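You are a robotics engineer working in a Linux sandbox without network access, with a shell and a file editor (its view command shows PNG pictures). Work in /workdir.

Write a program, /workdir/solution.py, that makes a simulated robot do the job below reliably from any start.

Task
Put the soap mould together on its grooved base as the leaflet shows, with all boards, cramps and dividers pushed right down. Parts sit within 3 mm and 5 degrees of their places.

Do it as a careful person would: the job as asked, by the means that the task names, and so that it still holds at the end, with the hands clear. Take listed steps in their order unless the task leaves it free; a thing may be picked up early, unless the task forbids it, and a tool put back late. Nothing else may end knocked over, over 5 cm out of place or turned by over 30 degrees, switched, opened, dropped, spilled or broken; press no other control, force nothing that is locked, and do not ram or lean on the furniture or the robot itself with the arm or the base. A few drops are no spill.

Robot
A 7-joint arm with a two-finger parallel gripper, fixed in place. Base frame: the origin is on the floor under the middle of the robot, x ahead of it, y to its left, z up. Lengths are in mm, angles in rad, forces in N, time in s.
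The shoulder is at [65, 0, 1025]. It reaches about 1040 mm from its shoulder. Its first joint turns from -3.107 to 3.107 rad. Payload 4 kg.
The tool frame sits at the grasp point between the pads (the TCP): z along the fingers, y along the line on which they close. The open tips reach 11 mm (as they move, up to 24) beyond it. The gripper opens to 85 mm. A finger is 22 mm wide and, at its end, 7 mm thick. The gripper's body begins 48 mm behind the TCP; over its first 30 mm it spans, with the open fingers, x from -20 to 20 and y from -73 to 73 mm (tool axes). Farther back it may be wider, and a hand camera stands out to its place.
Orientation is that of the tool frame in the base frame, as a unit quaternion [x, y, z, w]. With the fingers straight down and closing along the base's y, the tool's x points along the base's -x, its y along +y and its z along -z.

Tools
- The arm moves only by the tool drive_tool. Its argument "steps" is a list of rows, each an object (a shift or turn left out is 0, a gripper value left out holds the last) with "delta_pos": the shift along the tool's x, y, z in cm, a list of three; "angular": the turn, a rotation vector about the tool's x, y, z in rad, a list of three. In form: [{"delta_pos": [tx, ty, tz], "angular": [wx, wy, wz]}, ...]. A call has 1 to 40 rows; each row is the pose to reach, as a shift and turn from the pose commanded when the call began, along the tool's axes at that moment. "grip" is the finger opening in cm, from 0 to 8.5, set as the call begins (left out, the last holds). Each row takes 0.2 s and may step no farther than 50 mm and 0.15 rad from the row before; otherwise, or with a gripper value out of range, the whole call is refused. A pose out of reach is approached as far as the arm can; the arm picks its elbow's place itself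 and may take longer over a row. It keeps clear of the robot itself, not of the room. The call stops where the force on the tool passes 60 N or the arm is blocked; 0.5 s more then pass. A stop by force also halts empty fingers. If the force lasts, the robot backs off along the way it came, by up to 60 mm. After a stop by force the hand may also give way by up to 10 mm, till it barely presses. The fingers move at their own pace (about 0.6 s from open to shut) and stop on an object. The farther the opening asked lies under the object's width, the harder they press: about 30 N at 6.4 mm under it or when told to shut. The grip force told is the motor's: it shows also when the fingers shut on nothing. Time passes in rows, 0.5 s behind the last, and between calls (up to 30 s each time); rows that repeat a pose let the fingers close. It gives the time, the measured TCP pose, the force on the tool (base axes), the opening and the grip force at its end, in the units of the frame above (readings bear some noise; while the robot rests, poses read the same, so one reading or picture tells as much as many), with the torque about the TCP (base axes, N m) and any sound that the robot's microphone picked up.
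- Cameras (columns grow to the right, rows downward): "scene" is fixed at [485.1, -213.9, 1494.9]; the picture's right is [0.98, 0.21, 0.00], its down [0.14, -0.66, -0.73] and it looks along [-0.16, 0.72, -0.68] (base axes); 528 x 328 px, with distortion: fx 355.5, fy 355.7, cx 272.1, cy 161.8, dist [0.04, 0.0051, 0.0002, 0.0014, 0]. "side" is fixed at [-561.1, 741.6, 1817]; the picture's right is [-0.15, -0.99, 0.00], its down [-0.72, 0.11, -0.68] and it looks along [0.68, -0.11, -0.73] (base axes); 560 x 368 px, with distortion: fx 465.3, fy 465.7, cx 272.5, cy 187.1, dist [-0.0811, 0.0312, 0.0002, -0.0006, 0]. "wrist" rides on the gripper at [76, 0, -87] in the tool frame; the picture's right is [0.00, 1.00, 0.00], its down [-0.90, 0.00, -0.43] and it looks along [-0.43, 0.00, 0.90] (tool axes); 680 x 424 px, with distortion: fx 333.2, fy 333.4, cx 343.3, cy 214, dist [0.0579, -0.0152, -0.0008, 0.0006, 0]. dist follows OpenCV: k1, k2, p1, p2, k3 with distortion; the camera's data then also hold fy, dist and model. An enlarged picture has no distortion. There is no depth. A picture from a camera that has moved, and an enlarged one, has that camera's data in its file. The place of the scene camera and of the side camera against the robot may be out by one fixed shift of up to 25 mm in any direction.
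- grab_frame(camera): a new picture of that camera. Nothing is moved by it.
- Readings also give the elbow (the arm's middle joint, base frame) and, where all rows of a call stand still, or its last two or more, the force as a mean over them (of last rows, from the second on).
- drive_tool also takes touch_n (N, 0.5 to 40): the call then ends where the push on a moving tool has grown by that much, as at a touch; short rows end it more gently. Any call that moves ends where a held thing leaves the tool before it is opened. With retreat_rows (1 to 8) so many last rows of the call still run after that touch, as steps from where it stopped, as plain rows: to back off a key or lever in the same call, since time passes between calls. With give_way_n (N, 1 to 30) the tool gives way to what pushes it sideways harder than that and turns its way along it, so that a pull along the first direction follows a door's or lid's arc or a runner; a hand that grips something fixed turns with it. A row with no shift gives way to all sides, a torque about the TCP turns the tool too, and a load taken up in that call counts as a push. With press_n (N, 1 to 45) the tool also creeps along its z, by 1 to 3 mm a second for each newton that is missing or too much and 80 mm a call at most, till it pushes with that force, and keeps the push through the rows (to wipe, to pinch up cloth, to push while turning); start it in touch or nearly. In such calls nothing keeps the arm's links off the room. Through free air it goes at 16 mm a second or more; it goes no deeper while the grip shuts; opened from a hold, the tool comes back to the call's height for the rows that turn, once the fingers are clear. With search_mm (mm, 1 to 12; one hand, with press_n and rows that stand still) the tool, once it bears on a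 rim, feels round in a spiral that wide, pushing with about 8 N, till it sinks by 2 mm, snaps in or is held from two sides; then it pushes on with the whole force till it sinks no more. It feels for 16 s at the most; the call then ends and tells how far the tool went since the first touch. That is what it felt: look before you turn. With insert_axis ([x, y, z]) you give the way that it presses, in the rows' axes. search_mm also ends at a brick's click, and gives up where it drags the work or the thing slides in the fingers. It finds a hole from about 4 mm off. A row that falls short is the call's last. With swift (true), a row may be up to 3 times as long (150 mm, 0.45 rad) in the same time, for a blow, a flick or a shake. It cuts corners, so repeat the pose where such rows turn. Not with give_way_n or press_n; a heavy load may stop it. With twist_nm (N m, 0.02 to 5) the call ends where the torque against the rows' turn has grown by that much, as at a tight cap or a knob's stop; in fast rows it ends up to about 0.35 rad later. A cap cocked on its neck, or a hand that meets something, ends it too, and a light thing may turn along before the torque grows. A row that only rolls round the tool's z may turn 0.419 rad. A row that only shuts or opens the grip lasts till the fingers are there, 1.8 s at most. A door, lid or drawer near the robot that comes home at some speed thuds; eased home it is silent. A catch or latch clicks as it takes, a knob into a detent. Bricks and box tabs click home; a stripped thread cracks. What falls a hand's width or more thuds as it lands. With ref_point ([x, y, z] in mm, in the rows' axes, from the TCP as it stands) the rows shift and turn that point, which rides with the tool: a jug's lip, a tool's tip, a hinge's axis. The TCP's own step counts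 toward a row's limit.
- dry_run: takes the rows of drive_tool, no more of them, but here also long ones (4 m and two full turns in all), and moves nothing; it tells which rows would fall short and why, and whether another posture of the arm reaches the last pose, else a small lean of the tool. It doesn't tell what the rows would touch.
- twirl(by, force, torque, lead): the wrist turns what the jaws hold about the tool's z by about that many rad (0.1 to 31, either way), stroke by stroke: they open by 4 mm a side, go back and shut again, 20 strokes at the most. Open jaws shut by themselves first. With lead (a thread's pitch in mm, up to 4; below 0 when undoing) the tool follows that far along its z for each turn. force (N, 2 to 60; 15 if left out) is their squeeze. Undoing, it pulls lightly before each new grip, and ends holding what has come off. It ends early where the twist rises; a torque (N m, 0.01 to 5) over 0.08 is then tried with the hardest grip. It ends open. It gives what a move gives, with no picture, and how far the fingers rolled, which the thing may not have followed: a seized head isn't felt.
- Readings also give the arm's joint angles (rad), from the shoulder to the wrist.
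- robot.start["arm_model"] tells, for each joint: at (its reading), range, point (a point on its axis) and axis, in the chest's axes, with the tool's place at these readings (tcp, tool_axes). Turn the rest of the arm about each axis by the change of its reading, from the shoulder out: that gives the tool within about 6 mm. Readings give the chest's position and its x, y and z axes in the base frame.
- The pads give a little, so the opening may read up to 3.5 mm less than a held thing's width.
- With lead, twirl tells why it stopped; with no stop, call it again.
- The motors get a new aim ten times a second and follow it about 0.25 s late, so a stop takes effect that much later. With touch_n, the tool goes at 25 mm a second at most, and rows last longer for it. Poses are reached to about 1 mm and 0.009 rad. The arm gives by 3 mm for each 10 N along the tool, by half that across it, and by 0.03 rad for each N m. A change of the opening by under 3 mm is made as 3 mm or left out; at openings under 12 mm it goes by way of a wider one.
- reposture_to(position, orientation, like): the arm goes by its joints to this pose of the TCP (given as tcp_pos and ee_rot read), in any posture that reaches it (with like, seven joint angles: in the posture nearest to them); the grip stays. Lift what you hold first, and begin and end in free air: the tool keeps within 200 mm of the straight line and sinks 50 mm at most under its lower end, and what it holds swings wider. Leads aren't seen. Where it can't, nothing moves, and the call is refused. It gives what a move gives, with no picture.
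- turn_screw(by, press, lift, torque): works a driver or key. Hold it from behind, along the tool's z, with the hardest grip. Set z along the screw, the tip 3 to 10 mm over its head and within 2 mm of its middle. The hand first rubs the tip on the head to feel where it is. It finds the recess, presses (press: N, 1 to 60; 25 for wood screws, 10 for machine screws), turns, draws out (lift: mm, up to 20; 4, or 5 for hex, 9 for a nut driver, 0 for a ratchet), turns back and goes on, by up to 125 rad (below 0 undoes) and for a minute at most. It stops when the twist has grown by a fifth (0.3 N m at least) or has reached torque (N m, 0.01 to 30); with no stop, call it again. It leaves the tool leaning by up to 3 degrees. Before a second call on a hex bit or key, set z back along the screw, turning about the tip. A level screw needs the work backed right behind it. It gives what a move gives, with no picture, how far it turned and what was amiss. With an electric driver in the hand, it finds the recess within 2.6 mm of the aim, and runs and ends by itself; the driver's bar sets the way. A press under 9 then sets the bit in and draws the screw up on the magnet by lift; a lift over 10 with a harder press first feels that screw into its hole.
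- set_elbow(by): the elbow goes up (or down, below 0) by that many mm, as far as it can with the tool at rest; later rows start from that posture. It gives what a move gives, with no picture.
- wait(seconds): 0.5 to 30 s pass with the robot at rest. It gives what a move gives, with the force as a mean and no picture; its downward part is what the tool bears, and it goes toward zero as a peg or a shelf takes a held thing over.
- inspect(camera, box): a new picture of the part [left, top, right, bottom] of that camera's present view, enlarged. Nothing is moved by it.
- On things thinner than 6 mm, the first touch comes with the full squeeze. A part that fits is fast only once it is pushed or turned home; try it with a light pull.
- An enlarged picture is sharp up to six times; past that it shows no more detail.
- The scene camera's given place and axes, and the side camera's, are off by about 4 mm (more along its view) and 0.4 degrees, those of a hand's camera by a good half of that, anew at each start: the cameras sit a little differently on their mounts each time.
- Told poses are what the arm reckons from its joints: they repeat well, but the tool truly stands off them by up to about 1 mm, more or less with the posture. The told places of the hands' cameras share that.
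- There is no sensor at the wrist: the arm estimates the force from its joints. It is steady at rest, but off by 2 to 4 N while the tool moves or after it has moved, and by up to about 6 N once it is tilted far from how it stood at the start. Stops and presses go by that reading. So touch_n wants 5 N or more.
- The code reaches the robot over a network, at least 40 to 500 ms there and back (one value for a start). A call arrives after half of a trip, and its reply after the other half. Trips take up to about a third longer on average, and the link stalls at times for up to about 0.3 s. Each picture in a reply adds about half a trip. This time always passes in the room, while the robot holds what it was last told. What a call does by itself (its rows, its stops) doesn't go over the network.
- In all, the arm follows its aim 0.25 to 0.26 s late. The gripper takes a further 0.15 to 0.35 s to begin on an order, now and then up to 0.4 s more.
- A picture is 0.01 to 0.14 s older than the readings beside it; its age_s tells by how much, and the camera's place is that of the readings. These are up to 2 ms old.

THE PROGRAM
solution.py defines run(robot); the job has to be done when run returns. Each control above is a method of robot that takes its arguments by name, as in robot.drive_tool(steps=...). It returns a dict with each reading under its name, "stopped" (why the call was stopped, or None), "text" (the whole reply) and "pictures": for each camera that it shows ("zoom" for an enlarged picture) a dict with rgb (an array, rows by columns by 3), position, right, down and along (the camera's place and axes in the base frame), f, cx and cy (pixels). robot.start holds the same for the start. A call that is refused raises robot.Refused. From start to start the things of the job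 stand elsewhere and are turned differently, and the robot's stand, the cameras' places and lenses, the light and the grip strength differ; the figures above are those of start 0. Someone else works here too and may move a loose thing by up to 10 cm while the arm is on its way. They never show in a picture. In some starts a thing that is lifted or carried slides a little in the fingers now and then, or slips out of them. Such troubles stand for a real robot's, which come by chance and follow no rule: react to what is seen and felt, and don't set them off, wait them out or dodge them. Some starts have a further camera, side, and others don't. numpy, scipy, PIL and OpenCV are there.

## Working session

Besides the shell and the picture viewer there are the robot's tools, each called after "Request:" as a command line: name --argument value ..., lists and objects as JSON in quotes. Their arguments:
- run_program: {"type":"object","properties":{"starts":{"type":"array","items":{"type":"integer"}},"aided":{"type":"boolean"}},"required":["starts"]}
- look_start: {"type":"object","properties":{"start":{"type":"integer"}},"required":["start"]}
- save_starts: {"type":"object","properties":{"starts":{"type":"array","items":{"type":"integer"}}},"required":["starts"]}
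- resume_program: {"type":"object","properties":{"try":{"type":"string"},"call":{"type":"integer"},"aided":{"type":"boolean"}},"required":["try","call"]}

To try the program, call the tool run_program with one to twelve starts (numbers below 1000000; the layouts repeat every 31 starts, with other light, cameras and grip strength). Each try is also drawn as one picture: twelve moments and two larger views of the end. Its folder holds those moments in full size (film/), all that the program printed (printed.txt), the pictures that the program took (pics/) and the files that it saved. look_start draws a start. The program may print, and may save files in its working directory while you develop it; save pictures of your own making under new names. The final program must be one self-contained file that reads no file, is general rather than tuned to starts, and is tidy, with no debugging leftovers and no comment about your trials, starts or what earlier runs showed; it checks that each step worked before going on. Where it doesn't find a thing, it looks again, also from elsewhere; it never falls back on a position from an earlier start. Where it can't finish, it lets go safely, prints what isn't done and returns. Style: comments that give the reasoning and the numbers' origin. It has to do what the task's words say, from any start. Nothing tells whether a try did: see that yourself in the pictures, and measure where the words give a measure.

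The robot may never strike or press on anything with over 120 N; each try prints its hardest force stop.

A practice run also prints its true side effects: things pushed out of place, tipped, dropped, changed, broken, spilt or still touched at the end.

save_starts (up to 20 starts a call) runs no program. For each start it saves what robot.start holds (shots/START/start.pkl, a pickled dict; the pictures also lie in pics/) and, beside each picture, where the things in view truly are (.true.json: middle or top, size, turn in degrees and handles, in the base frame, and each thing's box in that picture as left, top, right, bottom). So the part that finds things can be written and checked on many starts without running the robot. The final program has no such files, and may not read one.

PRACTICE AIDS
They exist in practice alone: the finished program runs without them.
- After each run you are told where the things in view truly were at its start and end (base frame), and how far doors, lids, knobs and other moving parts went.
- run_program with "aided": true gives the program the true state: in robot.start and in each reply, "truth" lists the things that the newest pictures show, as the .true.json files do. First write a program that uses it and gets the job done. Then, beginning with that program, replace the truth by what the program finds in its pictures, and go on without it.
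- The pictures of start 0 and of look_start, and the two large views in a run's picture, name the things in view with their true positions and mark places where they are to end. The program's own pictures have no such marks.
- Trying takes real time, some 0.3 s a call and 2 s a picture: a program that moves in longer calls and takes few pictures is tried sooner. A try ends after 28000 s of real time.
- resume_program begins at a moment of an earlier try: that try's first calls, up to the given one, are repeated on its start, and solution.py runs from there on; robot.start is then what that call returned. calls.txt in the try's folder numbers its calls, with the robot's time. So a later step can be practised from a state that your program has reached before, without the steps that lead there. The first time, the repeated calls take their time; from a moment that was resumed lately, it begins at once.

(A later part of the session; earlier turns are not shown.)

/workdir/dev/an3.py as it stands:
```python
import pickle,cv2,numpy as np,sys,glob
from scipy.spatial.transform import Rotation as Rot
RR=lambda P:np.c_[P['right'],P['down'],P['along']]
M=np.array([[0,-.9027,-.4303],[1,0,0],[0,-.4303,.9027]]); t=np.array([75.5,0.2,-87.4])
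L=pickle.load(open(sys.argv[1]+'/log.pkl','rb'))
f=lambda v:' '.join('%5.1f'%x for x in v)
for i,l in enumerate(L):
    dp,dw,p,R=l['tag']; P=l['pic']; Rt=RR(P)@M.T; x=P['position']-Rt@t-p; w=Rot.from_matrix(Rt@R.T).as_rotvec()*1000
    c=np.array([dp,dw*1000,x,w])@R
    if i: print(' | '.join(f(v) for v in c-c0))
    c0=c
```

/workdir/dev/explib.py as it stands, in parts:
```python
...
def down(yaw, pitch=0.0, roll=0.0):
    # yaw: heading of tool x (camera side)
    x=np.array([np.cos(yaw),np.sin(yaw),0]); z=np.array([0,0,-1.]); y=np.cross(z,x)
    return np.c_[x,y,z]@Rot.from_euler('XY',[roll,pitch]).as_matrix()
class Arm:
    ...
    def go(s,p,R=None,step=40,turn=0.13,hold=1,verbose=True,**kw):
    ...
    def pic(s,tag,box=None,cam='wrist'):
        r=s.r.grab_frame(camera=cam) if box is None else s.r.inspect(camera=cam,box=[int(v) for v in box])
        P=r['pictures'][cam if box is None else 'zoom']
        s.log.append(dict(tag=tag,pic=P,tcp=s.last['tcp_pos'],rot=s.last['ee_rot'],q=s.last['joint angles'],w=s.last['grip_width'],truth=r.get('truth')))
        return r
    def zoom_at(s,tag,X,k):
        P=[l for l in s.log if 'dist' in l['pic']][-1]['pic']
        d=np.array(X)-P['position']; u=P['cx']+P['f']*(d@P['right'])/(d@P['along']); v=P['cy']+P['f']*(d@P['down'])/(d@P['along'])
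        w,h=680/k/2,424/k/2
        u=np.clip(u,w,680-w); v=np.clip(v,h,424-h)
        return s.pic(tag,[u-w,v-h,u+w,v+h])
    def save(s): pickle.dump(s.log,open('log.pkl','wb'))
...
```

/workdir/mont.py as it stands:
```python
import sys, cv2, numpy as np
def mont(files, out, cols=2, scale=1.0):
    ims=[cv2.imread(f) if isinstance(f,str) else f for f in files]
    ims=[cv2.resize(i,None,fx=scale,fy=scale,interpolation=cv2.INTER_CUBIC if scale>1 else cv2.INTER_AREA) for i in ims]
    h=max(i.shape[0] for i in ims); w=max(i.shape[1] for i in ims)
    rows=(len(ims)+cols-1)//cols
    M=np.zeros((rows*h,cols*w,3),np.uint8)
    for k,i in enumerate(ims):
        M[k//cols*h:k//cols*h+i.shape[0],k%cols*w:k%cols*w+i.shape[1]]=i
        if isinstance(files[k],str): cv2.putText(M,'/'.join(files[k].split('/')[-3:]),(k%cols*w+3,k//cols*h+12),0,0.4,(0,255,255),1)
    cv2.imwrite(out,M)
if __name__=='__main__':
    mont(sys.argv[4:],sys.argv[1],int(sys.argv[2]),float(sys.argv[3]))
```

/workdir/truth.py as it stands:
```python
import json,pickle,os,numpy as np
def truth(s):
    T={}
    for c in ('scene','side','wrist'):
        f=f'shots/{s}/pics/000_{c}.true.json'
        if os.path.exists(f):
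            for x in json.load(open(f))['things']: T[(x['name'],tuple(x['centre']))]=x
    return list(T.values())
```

```bash
cd /workdir; python3 dev/an3.py $(ls -d runs/* | tail -1)
```

```text
  0.0   0.0   0.0 |   0.0  -0.1   1.8 |  -0.7  -0.6   0.3 |  -1.0   0.9   7.0
  0.0   0.0   0.0 |   0.0   0.1  -1.8 |   0.4   0.6  -0.1 |  -6.8  -0.6  -4.4
  0.0   0.0   0.0 |   0.1  -0.2   3.6 |  -0.0  -0.1  -0.0 |   5.9   3.6   4.2
  0.0   0.0   0.0 |   0.1   0.2  -3.6 |  -0.1  -0.2  -0.0 |  -2.0  -4.5  -5.5
  0.0   0.0   0.0 |   0.0  -0.0   0.9 |  -0.1   0.2   0.2 |   1.1   3.5   0.6
  0.0   0.0   0.0 |   0.0   0.0  -0.9 |   0.2  -0.3  -0.2 |   0.0  -1.7   1.0
 -0.0   0.2   0.0 |   0.0   0.0   0.0 |   0.0   0.3   0.1 |  -0.3   0.2  -0.1
  0.0  -0.2   0.0 |   0.0   0.0   0.0 |  -0.0  -0.8   0.2 |   0.7   1.4  -0.8
 -0.0   0.4   0.0 |  -0.0  -0.0   0.0 |  -0.0   0.9  -0.1 |  -4.1   0.5   0.1
  0.0  -0.4   0.0 |   0.0   0.0   0.0 |  -0.5  -0.3   0.1 |   1.8   0.3   0.3
 -0.0   0.3   0.0 |   0.0   0.0  -0.0 |   0.3   0.5   0.0 |  -1.0   0.5   0.1
  0.0  -0.3   0.0 |   0.0  -0.0   0.0 |   0.2  -0.7   0.2 |  -2.1  -6.3  -1.1
  0.2   0.0  -0.0 |   0.0   0.0   0.0 |   0.6   0.4  -0.5 |   4.4   3.7  -1.0
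 -0.2   0.0  -0.0 |   0.0   0.0   0.0 |  -0.5  -0.2  -0.0 |   1.0  -0.3  -0.2
  0.4   0.0  -0.0 |  -0.0  -0.0  -0.0 |   0.7   0.3   0.3 |  -0.4  -0.7   0.6
 -0.4   0.0  -0.0 |   0.0   0.0   0.0 |  -1.1  -0.6  -0.6 |   0.6   0.0   0.4
  0.3   0.0  -0.0 |  -0.0  -0.0  -0.0 |   0.3   0.0   0.4 |  -6.6  -0.6   0.3
 -0.3   0.0  -0.0 |   0.0   0.0  -0.0 |  -0.2   0.5  -0.0 |   4.3   1.1  -1.2
  0.0  -0.0   3.0 |   0.0   0.0   0.0 |   0.1  -0.2   3.1 |   0.3  -0.3  -0.1
  0.0  -0.0   3.0 |   0.0   0.0   0.0 |   0.2   0.2   3.1 |  -0.7   0.1   0.1
  0.0  -0.0   3.0 |   0.0   0.0   0.0 |  -0.1  -0.2   3.0 |   0.5   0.4  -0.1
  0.0  -0.0   3.0 |   0.0   0.0   0.0 |   0.2   0.1   2.9 |  -0.1  -0.4   0.0
 -0.0   0.0  -6.0 |   0.0   0.0   0.0 |  -0.2  -0.2  -6.0 |  -0.3   0.1  -0.1
  0.0  -0.0   3.0 |   0.0   0.0   0.0 |   0.1   0.1   3.1 |   0.1  -0.1   0.4
  0.0  -0.0   3.0 |   0.0   0.0   0.0 |   0.0  -0.2   2.9 |   0.2   0.3  -0.5
 -0.0   0.0  -3.0 |   0.0   0.0   0.0 |   0.1   0.2  -2.6 |  -0.3   0.1   0.0
  0.0  -0.0   3.0 |   0.0   0.0   0.0 |  -0.1  -0.2   2.6 |   0.4  -0.4   0.5
```

```bash
cd /workdir
python3 - <<'E'
from truth import *
import glob
o=[]
for f in glob.glob('shots/*/start.pkl'):
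    s=int(f.split('/')[1]); st=pickle.load(open(f,'rb')); P=st['pictures']['scene']
    X=P['position']+P['along']*(780-P['position'][2])/P['along'][2]
    c=truth(s)[0]['centre']; az=lambda p:np.degrees(np.arctan2(p[1],p[0]-60))
    A=[az(t['centre'])-az(X) for t in truth(s)]
    o.append((az(X)-az(c),np.hypot(*(X-c)[:2]),min(A),max(A),truth(s)[0]['foot_top_z'][0]))
o=np.array(o); print(o.min(0),o.max(0),o.mean(0))
E
mkdir -p src; cat > src/a_poses.py <<'E'
import copy
import itertools

import cv2
import numpy as np
from scipy import ndimage
from scipy.spatial import cKDTree
from scipy.spatial.transform import Rotation


# ---------------------------------------------------------------------------------------------
# Poses: 4 x 4 matrices, in mm and rad
# ---------------------------------------------------------------------------------------------

def pose(axes, place):
    out = np.eye(4)
    out[:3, :3], out[:3, 3] = axes, place
    return out


def shift(x=0.0, y=0.0, z=0.0):
    return pose(np.eye(3), (x, y, z))


def turn(x=0.0, y=0.0, z=0.0):
    return pose(cv2.Rodrigues(np.array([x, y, z], float))[0], 0.0)


def offset(six):
    """The pose for a shift and a rotation vector; `difference` is its inverse."""
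    return shift(*six[:3]) @ turn(*six[3:])


def inverse(a):
    return pose(a[:3, :3].T, -a[:3, :3].T @ a[:3, 3])


def difference(a, b):
    """Shift and rotation vector that lead from pose a to pose b, in a's axes."""
    step = inverse(a) @ b
    return np.r_[step[:3, 3], Rotation.from_matrix(step[:3, :3]).as_rotvec()]


def carry(a, points):
    return np.asarray(points) @ a[:3, :3].T + a[:3, 3]


def heading(a):
    return np.arctan2(a[1, 0], a[0, 0])


def wrap(angle):
    return (angle + np.pi) % (2 * np.pi) - np.pi


HALF_TURN = turn(z=np.pi)


E
cat > src/b_shapes.py <<'E'
# ---------------------------------------------------------------------------------------------
# The kit
# ---------------------------------------------------------------------------------------------

ALL = (-999.0, 999.0)


def around(middle, width):
    return middle - width / 2, middle + width / 2


class Shape:
    """A block with square cuts, each given by its ranges in x, y and z.

    The origin is the middle of the underside; x runs along the block, y across it and z up.
    A board that is grooved on one face has that face toward +y.
    """

    def __init__(self, name, size, cuts=(), one_sided=False):
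        self.name, self.one_sided = name, one_sided
        self.length, self.width, self.height = size
        limits = [around(0, self.length), around(0, self.width), (0, self.height)]
        planes = [np.unique(np.clip([limits[a]] + [cut[a] for cut in cuts], *limits[a]))
                  for a in range(3)]
        middles = [(p[1:] + p[:-1]) / 2 for p in planes]
        solid = np.ones([len(m) for m in middles], bool)
        for cut in cuts:
            solid[np.ix_(*[(m > low) & (m < high) for m, (low, high) in zip(middles, cut)])] = False
        self.corners = np.array(list(itertools.product(*limits)))
        self.edges = np.array(list(self._creases(planes, solid)))
        self.boxes = np.array(list(self._boxes(planes, solid)))

    @staticmethod
    def _creases(planes, solid):
        """A line of the grid is an edge where one or three of the four cells round it are solid."""
        for a, b, c in ((0, 1, 2), (1, 2, 0), (2, 0, 1)):
            cells = np.pad(solid, 1).transpose(a, b, c)
            for j, k in itertools.product(range(len(planes[b])), range(len(planes[c]))):
                creased = cells[:, j:j + 2, k:k + 2].sum((1, 2)) % 2
                for run in np.flatnonzero(np.diff(creased)).reshape(-1, 2):
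                    edge = np.empty((2, 3))
                    edge[:, a], edge[:, b], edge[:, c] = planes[a][run], planes[b][j], planes[c][k]
                    yield edge

    @staticmethod
    def _boxes(planes, solid):
        """A few boxes that fill the shape, for telling what it hides."""
        left = solid.copy()
        while left.any():
            low = np.argwhere(left)[0]
            high = low + 1
            for a, step in enumerate(np.eye(3, dtype=int)):
                while high[a] < solid.shape[a] and solid[tuple(map(slice, low, high + step))].all():
                    high = high + step
            left[tuple(map(slice, low, high))] = False
            yield [[planes[a][corner[a]] for a in range(3)] for corner in (low, high)]


# The kit's sizes, as measured in enlarged pictures. Every joint has about 1 mm of play.
SIDE_Y = 62.0           # the base's grooves, from its middle line
GROOVE_FLOOR = 15.0     # their floor, over the base's underside
END_X = 122.0           # the sides' upright grooves, from their middle
CRAMP_X = 147.0         # the sides' notches
NOTCH_FLOOR = 54.0      # their floor, over the side's underside
CRAMP_LEG = 24.0        # how far a cramp's legs reach under its bar
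SLOT_X = (-58.5, 0.0, 58.5)               # the long divider's slots
SLOT_DEPTH = 35.0
RACK_X = (-67.5, -22.5, 22.5, 67.5)       # the holder's slots
RACK_FLOOR = 8.0

BASE = Shape("base", (360, 176, 22),
             [(around(0, 327), around(s * SIDE_Y, 15), (GROOVE_FLOOR, 99)) for s in (-1, 1)])
SIDE = Shape("long side", (326, 14, 62),
             [(around(s * END_X, 15), (2, 99), ALL) for s in (-1, 1)]
             + [(around(s * CRAMP_X, 17), ALL, (NOTCH_FLOOR, 99)) for s in (-1, 1)], one_sided=True)
END = Shape("short end", (119, 14, 55), [(around(0, 5), (0, 99), ALL)], one_sided=True)
CRAMP = Shape("cramp", (169, 16, 44), [(around(0, 139), ALL, (-9, CRAMP_LEG))])
LONG = Shape("long divider", (243, 4, 70), [(around(x, 5), ALL, (SLOT_DEPTH, 99)) for x in SLOT_X])
SHORT = Shape("short divider", (109, 4, 70), [(around(0, 5), ALL, (-9, SLOT_DEPTH))])
HOLDER = Shape("holder", (180, 90, 30), [(around(x, 5), ALL, (RACK_FLOOR, 99)) for x in RACK_X])


E
cat > src/c_fit.py <<'E'
# ---------------------------------------------------------------------------------------------
# Measuring: the shapes' edges are fitted to the edges in the pictures
# ---------------------------------------------------------------------------------------------

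class Link:
    """An uncertain pose: its estimate, what is expected of it and the expected error per axis."""

    def __init__(self, expected, spread):
        self.expect(expected, spread)

    def expect(self, expected, spread):
        self.value, self.expected = expected, expected
        self.spread = np.array(spread, float)


def spread(mm, rad):
    return (mm,) * 3 + (rad,) * 3


def chained(links):
    """The pose in the base frame behind each link of a chain."""
    return list(itertools.accumulate((link.value for link in links), np.matmul))


class Body:
    """A shape at the end of a chain of links."""

    def __init__(self, shape, links):
        self.shape, self.links = shape, links

    @property
    def pose(self):
        return chained(self.links)[-1]

    def hides(self, points, eye):
        """For each point, whether this body stands between it and the eye."""
        back = inverse(self.pose)
        points = carry(back, points)
        rays = carry(back, eye) - points + 1e-9
        # Boxes are taken a hair smaller, so that an edge isn't hidden by its own faces.
        low = (self.shape.boxes[:, None, 0] + 0.03 - points) / rays
        high = (self.shape.boxes[:, None, 1] - 0.03 - points) / rays
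        enter, leave = np.minimum(low, high).max(2), np.maximum(low, high).min(2)
        return (np.maximum(enter, 0) < np.minimum(leave, 1)).any(0)


def camera_pose(picture):
    axes = np.column_stack([picture[name] for name in ("right", "down", "along")])
    return pose(Rotation.from_matrix(axes).as_matrix(), picture["position"])


class View:
    """A picture without its distortion, the camera's chain, and the robot's parts in front of it."""

    def __init__(self, picture, links, screens=()):
        self.links, self.screens = links, list(screens)
        self.f, self.middle = picture["f"], np.array([picture["cx"], picture["cy"]])
        self.image = np.asarray(picture["rgb"], np.float32)
        self.size = np.array(self.image.shape[1::-1])
        self.valid = np.ones(self.image.shape[:2], bool)
        if "dist" in picture:
            plain = np.array([[self.f, 0, self.middle[0]], [0, self.f, self.middle[1]], [0, 0, 1]])
            lens = plain.copy()
            lens[1, 1] = picture["fy"]
            u, v = cv2.initUndistortRectifyMap(lens, np.array(picture["dist"], float), None, plain,
                                               tuple(self.size.tolist()), cv2.CV_32FC1)
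            self.image = cv2.remap(self.image, u, v, cv2.INTER_CUBIC, borderMode=cv2.BORDER_REPLICATE)
            self.valid = (u >= 0) & (v >= 0) & (u <= self.size[0] - 1) & (v <= self.size[1] - 1)
        self.valid = ndimage.binary_erosion(self.valid, iterations=4)

    @property
    def pose(self):
        return chained(self.links)[-1]

    def project(self, points):
        """The pixels of points in the base frame, and their depths."""
        local = carry(inverse(self.pose), points)
        depth = np.maximum(local[..., 2], 1.0)
        return self.f * local[..., :2] / depth[..., None] + self.middle, depth

    def onto_level(self, pixels, z):
        """Where the pixels' rays meet the level plane at height z."""
        camera = self.pose
        flat = (pixels - self.middle) / self.f
        rays = np.concatenate([flat, np.ones_like(flat[..., :1])], -1) @ camera[:3, :3].T
        return camera[:3, 3] + rays * (z - camera[2, 3]) / np.minimum(rays[..., 2:], -1e-3)

    def sees(self, points, bodies=()):
        """For each point, whether it is in the picture and hidden by neither robot nor bodies."""
        pixels, depth = self.project(points)
        u, v = np.clip(np.rint(pixels), 0, self.size - 1).astype(int).T
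        seen = self.valid[v, u] & (depth > 20)
        eye = self.pose[:3, 3]
        for body in self.screens + list(bodies):
            seen[seen] = ~body.hides(points[seen], eye)
        return seen

    def colours(self, pixels):
        grid = pixels.reshape(len(pixels), -1, 2).astype(np.float32)
        out = cv2.remap(self.image, grid, None, cv2.INTER_LINEAR, borderMode=cv2.BORDER_REPLICATE)
        return out.reshape(pixels.shape[:-1] + (3,))


class Probes:
    """Short pieces of the bodies' visible edges in one view, each with the contrast across it."""

    PIECE = 12      # px; averaging along a piece brings out faint wood-on-wood edges in the grain

    def __init__(self, view, bodies, others, reach):
        self.view, self.bodies = view, bodies
        self._lay_out(list(bodies) + list(others))
        if len(self.owner):
            self._read_contrast(reach)

    def _lay_out(self, hiders):
        view = self.view
        edges = np.concatenate([body.shape.edges for body in self.bodies])
        placed = np.concatenate([carry(body.pose, body.shape.edges) for body in self.bodies])
        owner = np.repeat(np.arange(len(self.bodies)), [len(b.shape.edges) for b in self.bodies])
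        ends = view.project(placed)[0]
        count = np.linalg.norm(ends[:, 1] - ends[:, 0], axis=1) / self.PIECE
        count = np.clip(np.ceil(count), 1, 80).astype(int)
        edge = np.repeat(np.arange(len(edges)), count)
        index = np.arange(len(edge)) - np.repeat(np.cumsum(count) - count, count)

        def along(lines, part):
            share = ((index + part) / count[edge])[:, None]
            return lines[edge, 0] + (lines[edge, 1] - lines[edge, 0]) * share

        first, last = along(placed, 0.15), along(placed, 0.85)
        span = view.project(last)[0] - view.project(first)[0]
        length = np.linalg.norm(span, axis=1)
        keep = length > 2
        keep[keep] = view.sees(first[keep], hiders)
        keep[keep] = view.sees(last[keep], hiders)
        self.points, self.edge, self.owner = along(edges, 0.5)[keep], edge[keep], owner[edge[keep]]
        self.pixels, depth = view.project(along(placed, 0.5)[keep])
        self.span, self.px_per_mm = span[keep], view.f / depth
        self.normal = self.span[:, ::-1] * [1, -1] / length[keep, None]
        # Shading shifts a whole edge alike, so a long edge doesn't count for all of its pieces.
        pieces = np.bincount(self.edge, minlength=1)[self.edge]
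        self.weight = np.minimum(length[keep] / 7, 1) / (1 + pieces / 8)
        # Two edges under 2.5 px apart blur into one, which then tells little about either.
        a, b = cKDTree(self.pixels).query_pairs(self.PIECE, output_type="ndarray").T
        gap = self.pixels[a] - self.pixels[b]
        merged = ((self.edge[a] != self.edge[b])
                  & (abs((self.normal[a] * self.normal[b]).sum(1)) > 0.95)
                  & (abs((gap * self.normal[a]).sum(1)) < 2.5)
                  & (np.linalg.norm(gap, axis=1) < 1 + 0.5 * (length[keep][a] + length[keep][b])))
        self.weight[np.r_[a[merged], b[merged]]] *= 0.25

    def _read_contrast(self, reach):
        self.radius = int(np.clip(reach * np.median(self.px_per_mm), 3, 60)) + 6
        across = np.arange(-self.radius, self.radius + 1.0)
        grid = (self.pixels[:, None, None] + self.normal[:, None, None] * across[:, None, None]
                + self.span[:, None, None] * np.linspace(-0.5, 0.5, 7)[:, None])
        profile = self.view.colours(grid).mean(2)
        slope = np.linalg.norm(ndimage.gaussian_filter1d(profile, 0.8, 1, order=1), axis=2)
        # Broad slopes are soft shadows and grain. What is left is rated against the brightness
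        # nearby, so that an edge in the arm's shadow counts like one in the light.
        sharp = slope - ndimage.grey_opening(slope, size=(1, 11))
        level = ndimage.uniform_filter1d(np.linalg.norm(profile, axis=2), 7, 1)
        ratio = (sharp / (1.5 + 0.02 * level)) ** 1.5
        self.contrast = ratio / (1 + ratio)
        left, mid, right = slope[:, :-2], slope[:, 1:-1], slope[:, 2:]
        peaks = np.where((mid > left) & (mid >= right), self.contrast[:, 1:-1], 0)
        places = across[1:-1] + np.clip((right - left) / (4 * mid - 2 * (left + right) + 1e-6), -1, 1)
        best = np.argsort(-peaks, axis=1)[:, :6]
        self.peak_at = np.take_along_axis(places, best, 1)
        self.peak_contrast = np.take_along_axis(peaks, best, 1)

    def follow(self):
        """Each piece as things now stand: its place, how far it has moved across itself in the
        picture (px), and how that changes as it moves in the base frame."""
        poses = np.array([body.pose for body in self.bodies])[self.owner]
        places = np.einsum("nij,nj->ni", poses[:, :3, :3], self.points) + poses[:, :3, 3]
        pixels, depth = self.view.project(places)
        moved = ((pixels - self.pixels) * self.normal).sum(1)
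        inward = -((pixels - self.view.middle) * self.normal).sum(1)
        gain = np.c_[self.view.f * self.normal, inward] / depth[:, None]
        return places, moved, gain @ self.view.pose[:3, :3].T

    def jacobian(self, links):
        places, _, gain = self.follow()
        out = np.zeros((len(places), len(links), 6))
        chains = [(body.links, self.owner == i, 1) for i, body in enumerate(self.bodies)]
        for chain, rows, sign in chains + [(self.view.links, self.owner >= 0, -1)]:
            for link, at in zip(chain, chained(chain)):
                if link in links:
                    lever = np.cross(places[rows] - at[:3, 3], gain[rows])
                    out[rows, links.index(link)] += sign * np.c_[gain[rows] @ at[:3, :3],
                                                                 lever @ at[:3, :3]]
        return out.reshape(len(places), -1)

    def match(self, mm):
        """For each piece, the way to the likeliest edge within about that many mm, and its trust."""
        misses = self.peak_at - self.follow()[1][:, None]
        width = np.maximum(mm * self.px_per_mm, 0.8)[:, None]
        trust = self.peak_contrast * np.exp(-0.5 * (misses / width) ** 2)
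        best = np.arange(len(misses)), trust.argmax(1)
        return misses[best], trust[best]


def probe(views, bodies, others, reach):
    sets = (Probes(view, bodies, others, reach) for view in views)
    return [probes for probes in sets if len(probes.owner)]


EDGE_ERROR = 0.3    # px; the scatter of fitted edge pieces


def fit(views, bodies, links, others=(), reach=1.5):
    """Adjusts the links so that the bodies' edges meet those in the views, from up to about
    `reach` mm off. `others` only hide. Returns each link's remaining error per axis."""
    prior = np.concatenate([link.spread for link in links]) ** -2.0
    for widths in (np.geomspace(reach, 0.4, 5), (0.4, 0.3, 0.2, 0.2)):
        sets = probe(views, bodies, others, 2.5 * widths[0])
        jacobians = [probes.jacobian(links) for probes in sets]
        for width in widths:
            normal = np.diag(prior)
            pull = prior * np.concatenate([difference(link.value, link.expected) for link in links])
            for probes, jacobian in zip(sets, jacobians):
                miss, trust = probes.match(width)
                weighted = jacobian.T * (trust * probes.weight / EDGE_ERROR ** 2)
                normal += weighted @ jacobian
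                pull += weighted @ miss
            for link, step in zip(links, np.linalg.solve(normal, pull).reshape(-1, 6)):
                link.value = link.value @ offset(step)
    return dict(zip(links, np.sqrt(np.diag(np.linalg.inv(normal))).reshape(-1, 6)))


def search(views, bodies, link, steps, others=()):
    """Tries the link at each of the steps (rows of six) and leaves it at the best. This gets past
    the neighbouring edges on which a fit from farther off would catch."""
    size = max(body.shape.length for body in bodies) / 2
    reach = abs(steps[:, :3]).max() * 1.4 + abs(steps[:, 3:]).max() * size
    score = -1e-3 * np.linalg.norm(steps * spread(1, size), axis=1)     # stay put in a tie
    for probes in probe(views, bodies, others, reach):
        contrast = np.pad(probes.contrast * probes.weight[:, None], ((0, 0), (1, 1)))
        for gain, row in zip(probes.jacobian([link]), contrast):
            score += row.take(np.rint(steps @ gain).astype(int) + probes.radius + 1, mode="clip")
    link.value = link.value @ offset(steps[score.argmax()])


def lattice(**axes):
    """All steps on a grid; each named axis is given as (limit, spacing)."""
    ranges = []
    for name in ("x", "y", "z", "roll", "pitch", "yaw"):
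        limit, spacing = axes.get(name, (0, 1))
        count = int(round(limit / spacing))
        ranges.append(np.arange(-count, count + 1) * spacing)
    return np.stack(np.meshgrid(*ranges), -1).reshape(-1, 6)


def support(views, body, others=(), mm=0.4):
    """How well the body's visible edges show in the views (0 to 1), and how much of it is visible."""
    found = total = 0.0
    for probes in probe(views, [body], others, 2 * mm):
        found += (probes.match(mm)[1] * probes.weight).sum()
        total += probes.weight.sum()
    return found / max(total, 1.0), total


E
cat dev/explib.py > solution.py; cat >> solution.py <<'E'
def run(robot):
    a=Arm(robot)
    P=robot.start['pictures']['scene']
    X=P['position']+P['along']*(780-P['position'][2])/P['along'][2]
    az=np.arctan2(X[1],X[0]-60)
    def at(t,r,z): return np.array([60+r*np.cos(t),r*np.sin(t),z])
    a.go(np.r_[a.p[:2],1075],verbose=False)
    q7=robot.start['joint angles'][6]
    a.go(at(az-0.3,480,1075),down(az-0.3+q7/2,0.2),verbose=False)
    for da,r,z,dy,pt in ((-0.55,560,1075,0,0.445),(0,540,1075,0,0.445),(0.45,580,1075,0,0.445),(0.8,680,1075,0,0.445),(0.2,600,1040,1.3,0.2),(0,560,1040,0,0.1),(-0.2,600,1040,-1.3,0.2)):
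        a.go(at(az+da,r,z),down(az+da+dy,pt),verbose=False); a.pic('survey')
    a.pic('scene',cam='scene')
    if 'side' in robot.start['pictures']: a.pic('side',cam='side')
    a.save()
E
```

```text
[ -5.61783095   9.36892241 -50.98455228  22.58894504 730.        ] [ 12.64308636 150.57805618 -30.01357146  46.95691595 750.        ] [  3.7903499   82.73898004 -40.56846096  32.75322507 739.02439024]
```

Request:
run_program --starts '[0,4,7,12,13,26,30,20]' --aided true

```text
start 0: the program ran to its end; ended at 24 s after 18 calls; force stops 0; side effects: none; picture: runs/013_start0/film.png
truly, at the start (base frame, mm): grooved mould base middle [446.0, 563.0, 753.0], turned -46.0 degrees; long mould side middle [242.0, 668.0, 773.0], turned 53.0 degrees; short mould end middle [53.0, 782.0, 769.0], turned 26.0 degrees; dark wooden cramp middle [412.0, 373.0, 764.0], turned 66.0 degrees; long mould side middle [187.0, 683.0, 773.0], turned 49.0 degrees; short mould end middle [98.0, 676.0, 769.0], turned -35.0 degrees; dark wooden cramp middle [271.0, 522.0, 764.0], turned 44.0 degrees; long white divider middle [594.0, 336.0, 785.0], turned 32.0 degrees; short white divider middle [618.0, 298.0, 785.0], turned -58.0 degrees; short white divider middle [641.0, 260.0, 785.0], turned -58.0 degrees; short white divider middle [665.0, 221.0, 785.0], turned -58.0 degrees
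truly, at the end (base frame, mm): grooved mould base middle [446.0, 563.0, 753.0], turned -46.0 degrees; long mould side middle [242.0, 668.0, 773.0], turned 53.0 degrees; short mould end middle [53.0, 782.0, 769.0], turned 26.0 degrees; dark wooden cramp middle [412.0, 373.0, 764.0], turned 66.0 degrees; long mould side middle [187.0, 683.0, 773.0], turned 49.0 degrees; short mould end middle [98.0, 676.0, 769.0], turned -35.0 degrees; dark wooden cramp middle [271.0, 522.0, 764.0], turned 44.0 degrees; long white divider middle [594.0, 336.0, 785.0], turned 32.0 degrees; short white divider middle [618.0, 298.0, 785.0], turned -58.0 degrees; short white divider middle [641.0, 260.0, 785.0], turned -58.0 degrees; short white divider middle [665.0, 221.0, 785.0], turned -58.0 degrees; divider holder middle [630.0, 279.0, 757.0], turned -58.0 degrees; leaflet middle [578.0, 833.0, 875.0], turned -54.0 degrees

start 4: the program ran to its end; ended at 29 s after 18 calls; force stops 0; side effects: none; picture: runs/013_start4/film.png
truly, at the start (base frame, mm): grooved mould base middle [344.0, 476.0, 756.0], turned -40.0 degrees; long mould side middle [188.0, 625.0, 776.0], turned 47.0 degrees; short mould end middle [52.0, 607.0, 773.0], turned -30.0 degrees; dark wooden cramp middle [269.0, 316.0, 767.0], turned 45.0 degrees; long mould side middle [143.0, 629.0, 776.0], turned 49.0 degrees; short mould end middle [19.0, 743.0, 773.0], turned -80.0 degrees; dark wooden cramp middle [195.0, 441.0, 767.0], turned 48.0 degrees; long white divider middle [564.0, 306.0, 788.0], turned 49.0 degrees; short white divider middle [598.0, 276.0, 788.0], turned -41.0 degrees; short white divider middle [632.0, 247.0, 788.0], turned -41.0 degrees; short white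 divider middle [666.0, 218.0, 788.0], turned -41.0 degrees; leaflet middle [507.0, 781.0, 878.0], turned -26.0 degrees
truly, at the end (base frame, mm): grooved mould base middle [344.0, 476.0, 756.0], turned -40.0 degrees; long mould side middle [188.0, 625.0, 776.0], turned 47.0 degrees; short mould end middle [52.0, 607.0, 773.0], turned -30.0 degrees; dark wooden cramp middle [269.0, 316.0, 767.0], turned 45.0 degrees; long mould side middle [143.0, 629.0, 776.0], turned 49.0 degrees; short mould end middle [19.0, 743.0, 773.0], turned -80.0 degrees; dark wooden cramp middle [195.0, 441.0, 767.0], turned 48.0 degrees; long white divider middle [564.0, 306.0, 788.0], turned 49.0 degrees; short white divider middle [598.0, 276.0, 788.0], turned -41.0 degrees; short white divider middle [632.0, 247.0, 788.0], turned -41.0 degrees; short white divider middle [666.0, 218.0, 788.0], turned -41.0 degrees; divider holder middle [615.0, 262.0, 760.0], turned -41.0 degrees; leaflet middle [507.0, 781.0, 878.0], turned -26.0 degrees

start 7: the program ran to its end; ended at 29 s after 18 calls; force stops 0; side effects: none; picture: runs/013_start7/film.png
truly, at the start (base frame, mm): grooved mould base middle [454.0, 560.0, 742.0], turned 141.0 degrees; long mould side middle [253.0, 703.0, 762.0], turned 47.0 degrees; short mould end middle [14.0, 694.0, 758.0], turned 41.0 degrees; dark wooden cramp middle [383.0, 371.0, 753.0], turned 4.0 degrees; long mould side middle [223.0, 734.0, 762.0], turned 46.0 degrees; short mould end middle [137.0, 821.0, 758.0], turned -70.0 degrees; dark wooden cramp middle [261.0, 488.0, 753.0], turned -101.0 degrees; long white divider middle [559.0, 312.0, 774.0], turned 66.0 degrees; short white divider middle [600.0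, 294.0, 774.0], turned -24.0 degrees; short white divider middle [641.0, 275.0, 774.0], turned -24.0 degrees; short white divider middle [682.0, 256.0, 774.0], turned -24.0 degrees; divider holder middle [621.0, 284.0, 746.0], turned -24.0 degrees
truly, at the end (base frame, mm): grooved mould base middle [454.0, 560.0, 742.0], turned 141.0 degrees; long mould side middle [253.0, 703.0, 762.0], turned 47.0 degrees; short mould end middle [14.0, 694.0, 758.0], turned 41.0 degrees; dark wooden cramp middle [383.0, 371.0, 753.0], turned 4.0 degrees; long mould side middle [223.0, 734.0, 762.0], turned 46.0 degrees; short mould end middle [137.0, 821.0, 758.0], turned -70.0 degrees; dark wooden cramp middle [261.0, 488.0, 753.0], turned -101.0 degrees; long white divider middle [559.0, 312.0, 774.0], turned 66.0 degrees; short white divider middle [600.0, 294.0, 774.0], turned -24.0 degrees; short white divider middle [641.0, 275.0, 774.0], turned -24.0 degrees; short white divider middle [682.0, 256.0, 774.0], turned -24.0 degrees; divider holder middle [621.0, 284.0, 746.0], turned -24.0 degrees

start 12: the program ran to its end; ended at 24 s after 18 calls; force stops 0; side effects: none; picture: runs/013_start12/film.png
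truly, at the start (base frame, mm): grooved mould base middle [469.0, 463.0, 756.0], turned -46.0 degrees; long mould side middle [349.0, 649.0, 776.0], turned 43.0 degrees; short mould end middle [320.0, 388.0, 773.0], turned -114.0 degrees; dark wooden cramp middle [416.0, 260.0, 767.0], turned 67.0 degrees; long mould side middle [254.0, 619.0, 776.0], turned 40.0 degrees; short mould end middle [316.0, 753.0, 773.0], turned 151.0 degrees; dark wooden cramp middle [235.0, 378.0, 767.0], turned 34.0 degrees; long white divider middle [572.0, 189.0, 788.0], turned 61.0 degrees; short white divider middle [611.0, 167.0, 788.0], turned -29.0 degrees; short white divider middle [651.0, 145.0, 788.0], turned -29.0 degrees; short white divider middle [690.0, 123.0, 788.0], turned -29.0 degrees
truly, at the end (base frame, mm): grooved mould base middle [469.0, 463.0, 756.0], turned -46.0 degrees; long mould side middle [349.0, 649.0, 776.0], turned 43.0 degrees; short mould end middle [320.0, 388.0, 773.0], turned -114.0 degrees; dark wooden cramp middle [416.0, 260.0, 767.0], turned 67.0 degrees; long mould side middle [254.0, 619.0, 776.0], turned 40.0 degrees; short mould end middle [316.0, 753.0, 773.0], turned 151.0 degrees; dark wooden cramp middle [235.0, 378.0, 767.0], turned 34.0 degrees; long white divider middle [572.0, 189.0, 788.0], turned 61.0 degrees; short white divider middle [611.0, 167.0, 788.0], turned -29.0 degrees; short white divider middle [651.0, 145.0, 788.0], turned -29.0 degrees; short white divider middle [690.0, 123.0, 788.0], turned -29.0 degrees; divider holder middle [631.0, 156.0, 760.0], turned -29.0 degrees; leaflet middle [732.0, 590.0, 878.0], turned -51.0 degrees

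start 13: the program ran to its end; ended at 31 s after 18 calls; force stops 0; side effects: none; picture: runs/013_start13/film.png
truly, at the start (base frame, mm): grooved mould base middle [332.0, 475.0, 747.0], turned -58.0 degrees; long mould side middle [180.0, 642.0, 768.0], turned 47.0 degrees; short mould end middle [-8.0, 692.0, 764.0], turned -146.0 degrees; dark wooden cramp middle [309.0, 261.0, 758.0], turned 49.0 degrees; long mould side middle [115.0, 641.0, 768.0], turned 44.0 degrees; short mould end middle [201.0, 869.0, 764.0], turned 62.0 degrees; dark wooden cramp middle [165.0, 431.0, 758.0], turned 41.0 degrees; long white divider middle [537.0, 338.0, 779.0], turned 33.0 degrees; short white divider middle [562.0, 301.0, 779.0], turned -57.0 degrees; short white divider middle [586.0, 263.0, 779.0], turned -57.0 degrees; short white divider middle [611.0, 225.0, 779.0], turned -57.0 degrees
truly, at the end (base frame, mm): grooved mould base middle [332.0, 475.0, 747.0], turned -58.0 degrees; long mould side middle [180.0, 642.0, 768.0], turned 47.0 degrees; short mould end middle [-8.0, 692.0, 764.0], turned -146.0 degrees; dark wooden cramp middle [309.0, 261.0, 758.0], turned 49.0 degrees; long mould side middle [115.0, 641.0, 768.0], turned 44.0 degrees; short mould end middle [201.0, 869.0, 764.0], turned 62.0 degrees; dark wooden cramp middle [165.0, 431.0, 758.0], turned 41.0 degrees; long white divider middle [537.0, 338.0, 779.0], turned 33.0 degrees; short white divider middle [562.0, 301.0, 779.0], turned -57.0 degrees; short white divider middle [586.0, 263.0, 779.0], turned -57.0 degrees; short white divider middle [611.0, 225.0, 779.0], turned -57.0 degrees; leaflet middle [496.0, 737.0, 869.0], turned -50.0 degrees; divider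 holder middle [574.0, 282.0, 751.0], turned -57.0 degrees

start 26: the program ran to its end; ended at 32 s after 18 calls; force stops 0; side effects: none; picture: runs/013_start26/film.png
truly, at the start (base frame, mm): grooved mould base middle [556.0, 137.0, 755.0], turned -82.0 degrees; long mould side middle [544.0, 360.0, 775.0], turned 5.0 degrees; short mould end middle [392.0, 430.0, 771.0], turned -86.0 degrees; dark wooden cramp middle [404.0, -5.0, 766.0], turned 16.0 degrees; long mould side middle [525.0, 411.0, 775.0], turned 6.0 degrees; short mould end middle [415.0, 525.0, 771.0], turned 160.0 degrees; dark wooden cramp middle [380.0, 185.0, 766.0], turned 5.0 degrees; long white divider middle [527.0, -161.0, 787.0], turned -16.0 degrees; short white divider middle [515.0, -205.0, 787.0], turned -106.0 degrees; short white divider middle [503.0, -248.0, 787.0], turned -106.0 degrees; short white divider middle [491.0, -291.0, 787.0], turned -106.0 degrees; divider holder middle [509.0, -226.0, 759.0], turned -106.0 degrees
truly, at the end (base frame, mm): grooved mould base middle [556.0, 137.0, 755.0], turned -82.0 degrees; long mould side middle [544.0, 360.0, 775.0], turned 5.0 degrees; short mould end middle [392.0, 430.0, 771.0], turned -86.0 degrees; dark wooden cramp middle [404.0, -5.0, 766.0], turned 16.0 degrees; long mould side middle [525.0, 411.0, 775.0], turned 6.0 degrees; short mould end middle [415.0, 525.0, 771.0], turned 160.0 degrees; dark wooden cramp middle [380.0, 185.0, 766.0], turned 5.0 degrees; long white divider middle [527.0, -161.0, 787.0], turned -16.0 degrees; short white divider middle [515.0, -205.0, 787.0], turned -106.0 degrees; short white divider middle [503.0, -248.0, 787.0], turned -106.0 degrees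; short white divider middle [491.0, -291.0, 787.0], turned -106.0 degrees; leaflet middle [898.0, 200.0, 876.0], turned -91.0 degrees; divider holder middle [509.0, -226.0, 759.0], turned -106.0 degrees

start 30: the program ran to its end; ended at 28 s after 18 calls; force stops 0; side effects: none; picture: runs/013_start30/film.png
truly, at the start (base frame, mm): grooved mould base middle [559.0, 205.0, 742.0], turned -77.0 degrees; long mould side middle [544.0, 432.0, 762.0], turned 4.0 degrees; short mould end middle [367.0, 264.0, 758.0], turned -180.0 degrees; dark wooden cramp middle [418.0, 87.0, 753.0], turned -168.0 degrees; long mould side middle [514.0, 483.0, 762.0], turned 7.0 degrees; short mould end middle [607.0, 580.0, 758.0], turned -55.0 degrees; dark wooden cramp middle [408.0, 296.0, 753.0], turned 6.0 degrees; long white divider middle [642.0, -59.0, 774.0], turned 15.0 degrees; short white divider middle [653.0, -102.0, 774.0], turned -75.0 degrees; short white divider middle [664.0, -146.0, 774.0], turned -75.0 degrees; short white divider middle [676.0, -189.0, 774.0], turned -75.0 degrees; divider holder middle [659.0, -124.0, 746.0], turned -75.0 degrees
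truly, at the end (base frame, mm): grooved mould base middle [559.0, 205.0, 742.0], turned -77.0 degrees; long mould side middle [544.0, 432.0, 762.0], turned 4.0 degrees; short mould end middle [367.0, 264.0, 758.0], turned -180.0 degrees; dark wooden cramp middle [418.0, 87.0, 753.0], turned -168.0 degrees; long mould side middle [514.0, 483.0, 762.0], turned 7.0 degrees; short mould end middle [607.0, 580.0, 758.0], turned -55.0 degrees; dark wooden cramp middle [408.0, 296.0, 753.0], turned 6.0 degrees; long white divider middle [642.0, -59.0, 774.0], turned 15.0 degrees; short white divider middle [653.0, -102.0, 774.0], turned -75.0 degrees; short white divider middle [664.0, -146.0, 774.0], turned -75.0 degrees; short white divider middle [676.0, -189.0, 774.0], turned -75.0 degrees; divider holder middle [659.0, -124.0, 746.0], turned -75.0 degrees

start 20: the program ran to its end; ended at 26 s after 18 calls; force stops 0; side effects: none; picture: runs/013_start20/film.png
truly, at the start (base frame, mm): grooved mould base middle [319.0, 541.0, 745.0], turned -37.0 degrees; long mould side middle [103.0, 626.0, 765.0], turned 48.0 degrees; short mould end middle [63.0, 849.0, 762.0], turned -51.0 degrees; dark wooden cramp middle [273.0, 328.0, 756.0], turned -119.0 degrees; long mould side middle [62.0, 670.0, 765.0], turned 57.0 degrees; short mould end middle [-61.0, 691.0, 762.0], turned 147.0 degrees; dark wooden cramp middle [150.0, 487.0, 756.0], turned 40.0 degrees; long white divider middle [482.0, 309.0, 777.0], turned 73.0 degrees; short white divider middle [525.0, 295.0, 777.0], turned -17.0 degrees; short white divider middle [568.0, 282.0, 777.0], turned -17.0 degrees; short white divider middle [611.0, 269.0, 777.0], turned -17.0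 degrees
truly, at the end (base frame, mm): grooved mould base middle [319.0, 541.0, 745.0], turned -37.0 degrees; long mould side middle [103.0, 626.0, 765.0], turned 48.0 degrees; short mould end middle [63.0, 849.0, 762.0], turned -51.0 degrees; dark wooden cramp middle [273.0, 328.0, 756.0], turned -119.0 degrees; long mould side middle [62.0, 670.0, 765.0], turned 57.0 degrees; short mould end middle [-61.0, 691.0, 762.0], turned 147.0 degrees; dark wooden cramp middle [150.0, 487.0, 756.0], turned 40.0 degrees; long white divider middle [482.0, 309.0, 777.0], turned 73.0 degrees; short white divider middle [525.0, 295.0, 777.0], turned -17.0 degrees; short white divider middle [568.0, 282.0, 777.0], turned -17.0 degrees; short white divider middle [611.0, 269.0, 777.0], turned -17.0 degrees; leaflet middle [551.0, 713.0, 867.0], turned -55.0 degrees; divider holder middle [547.0, 289.0, 749.0], turned -17.0 degrees
```

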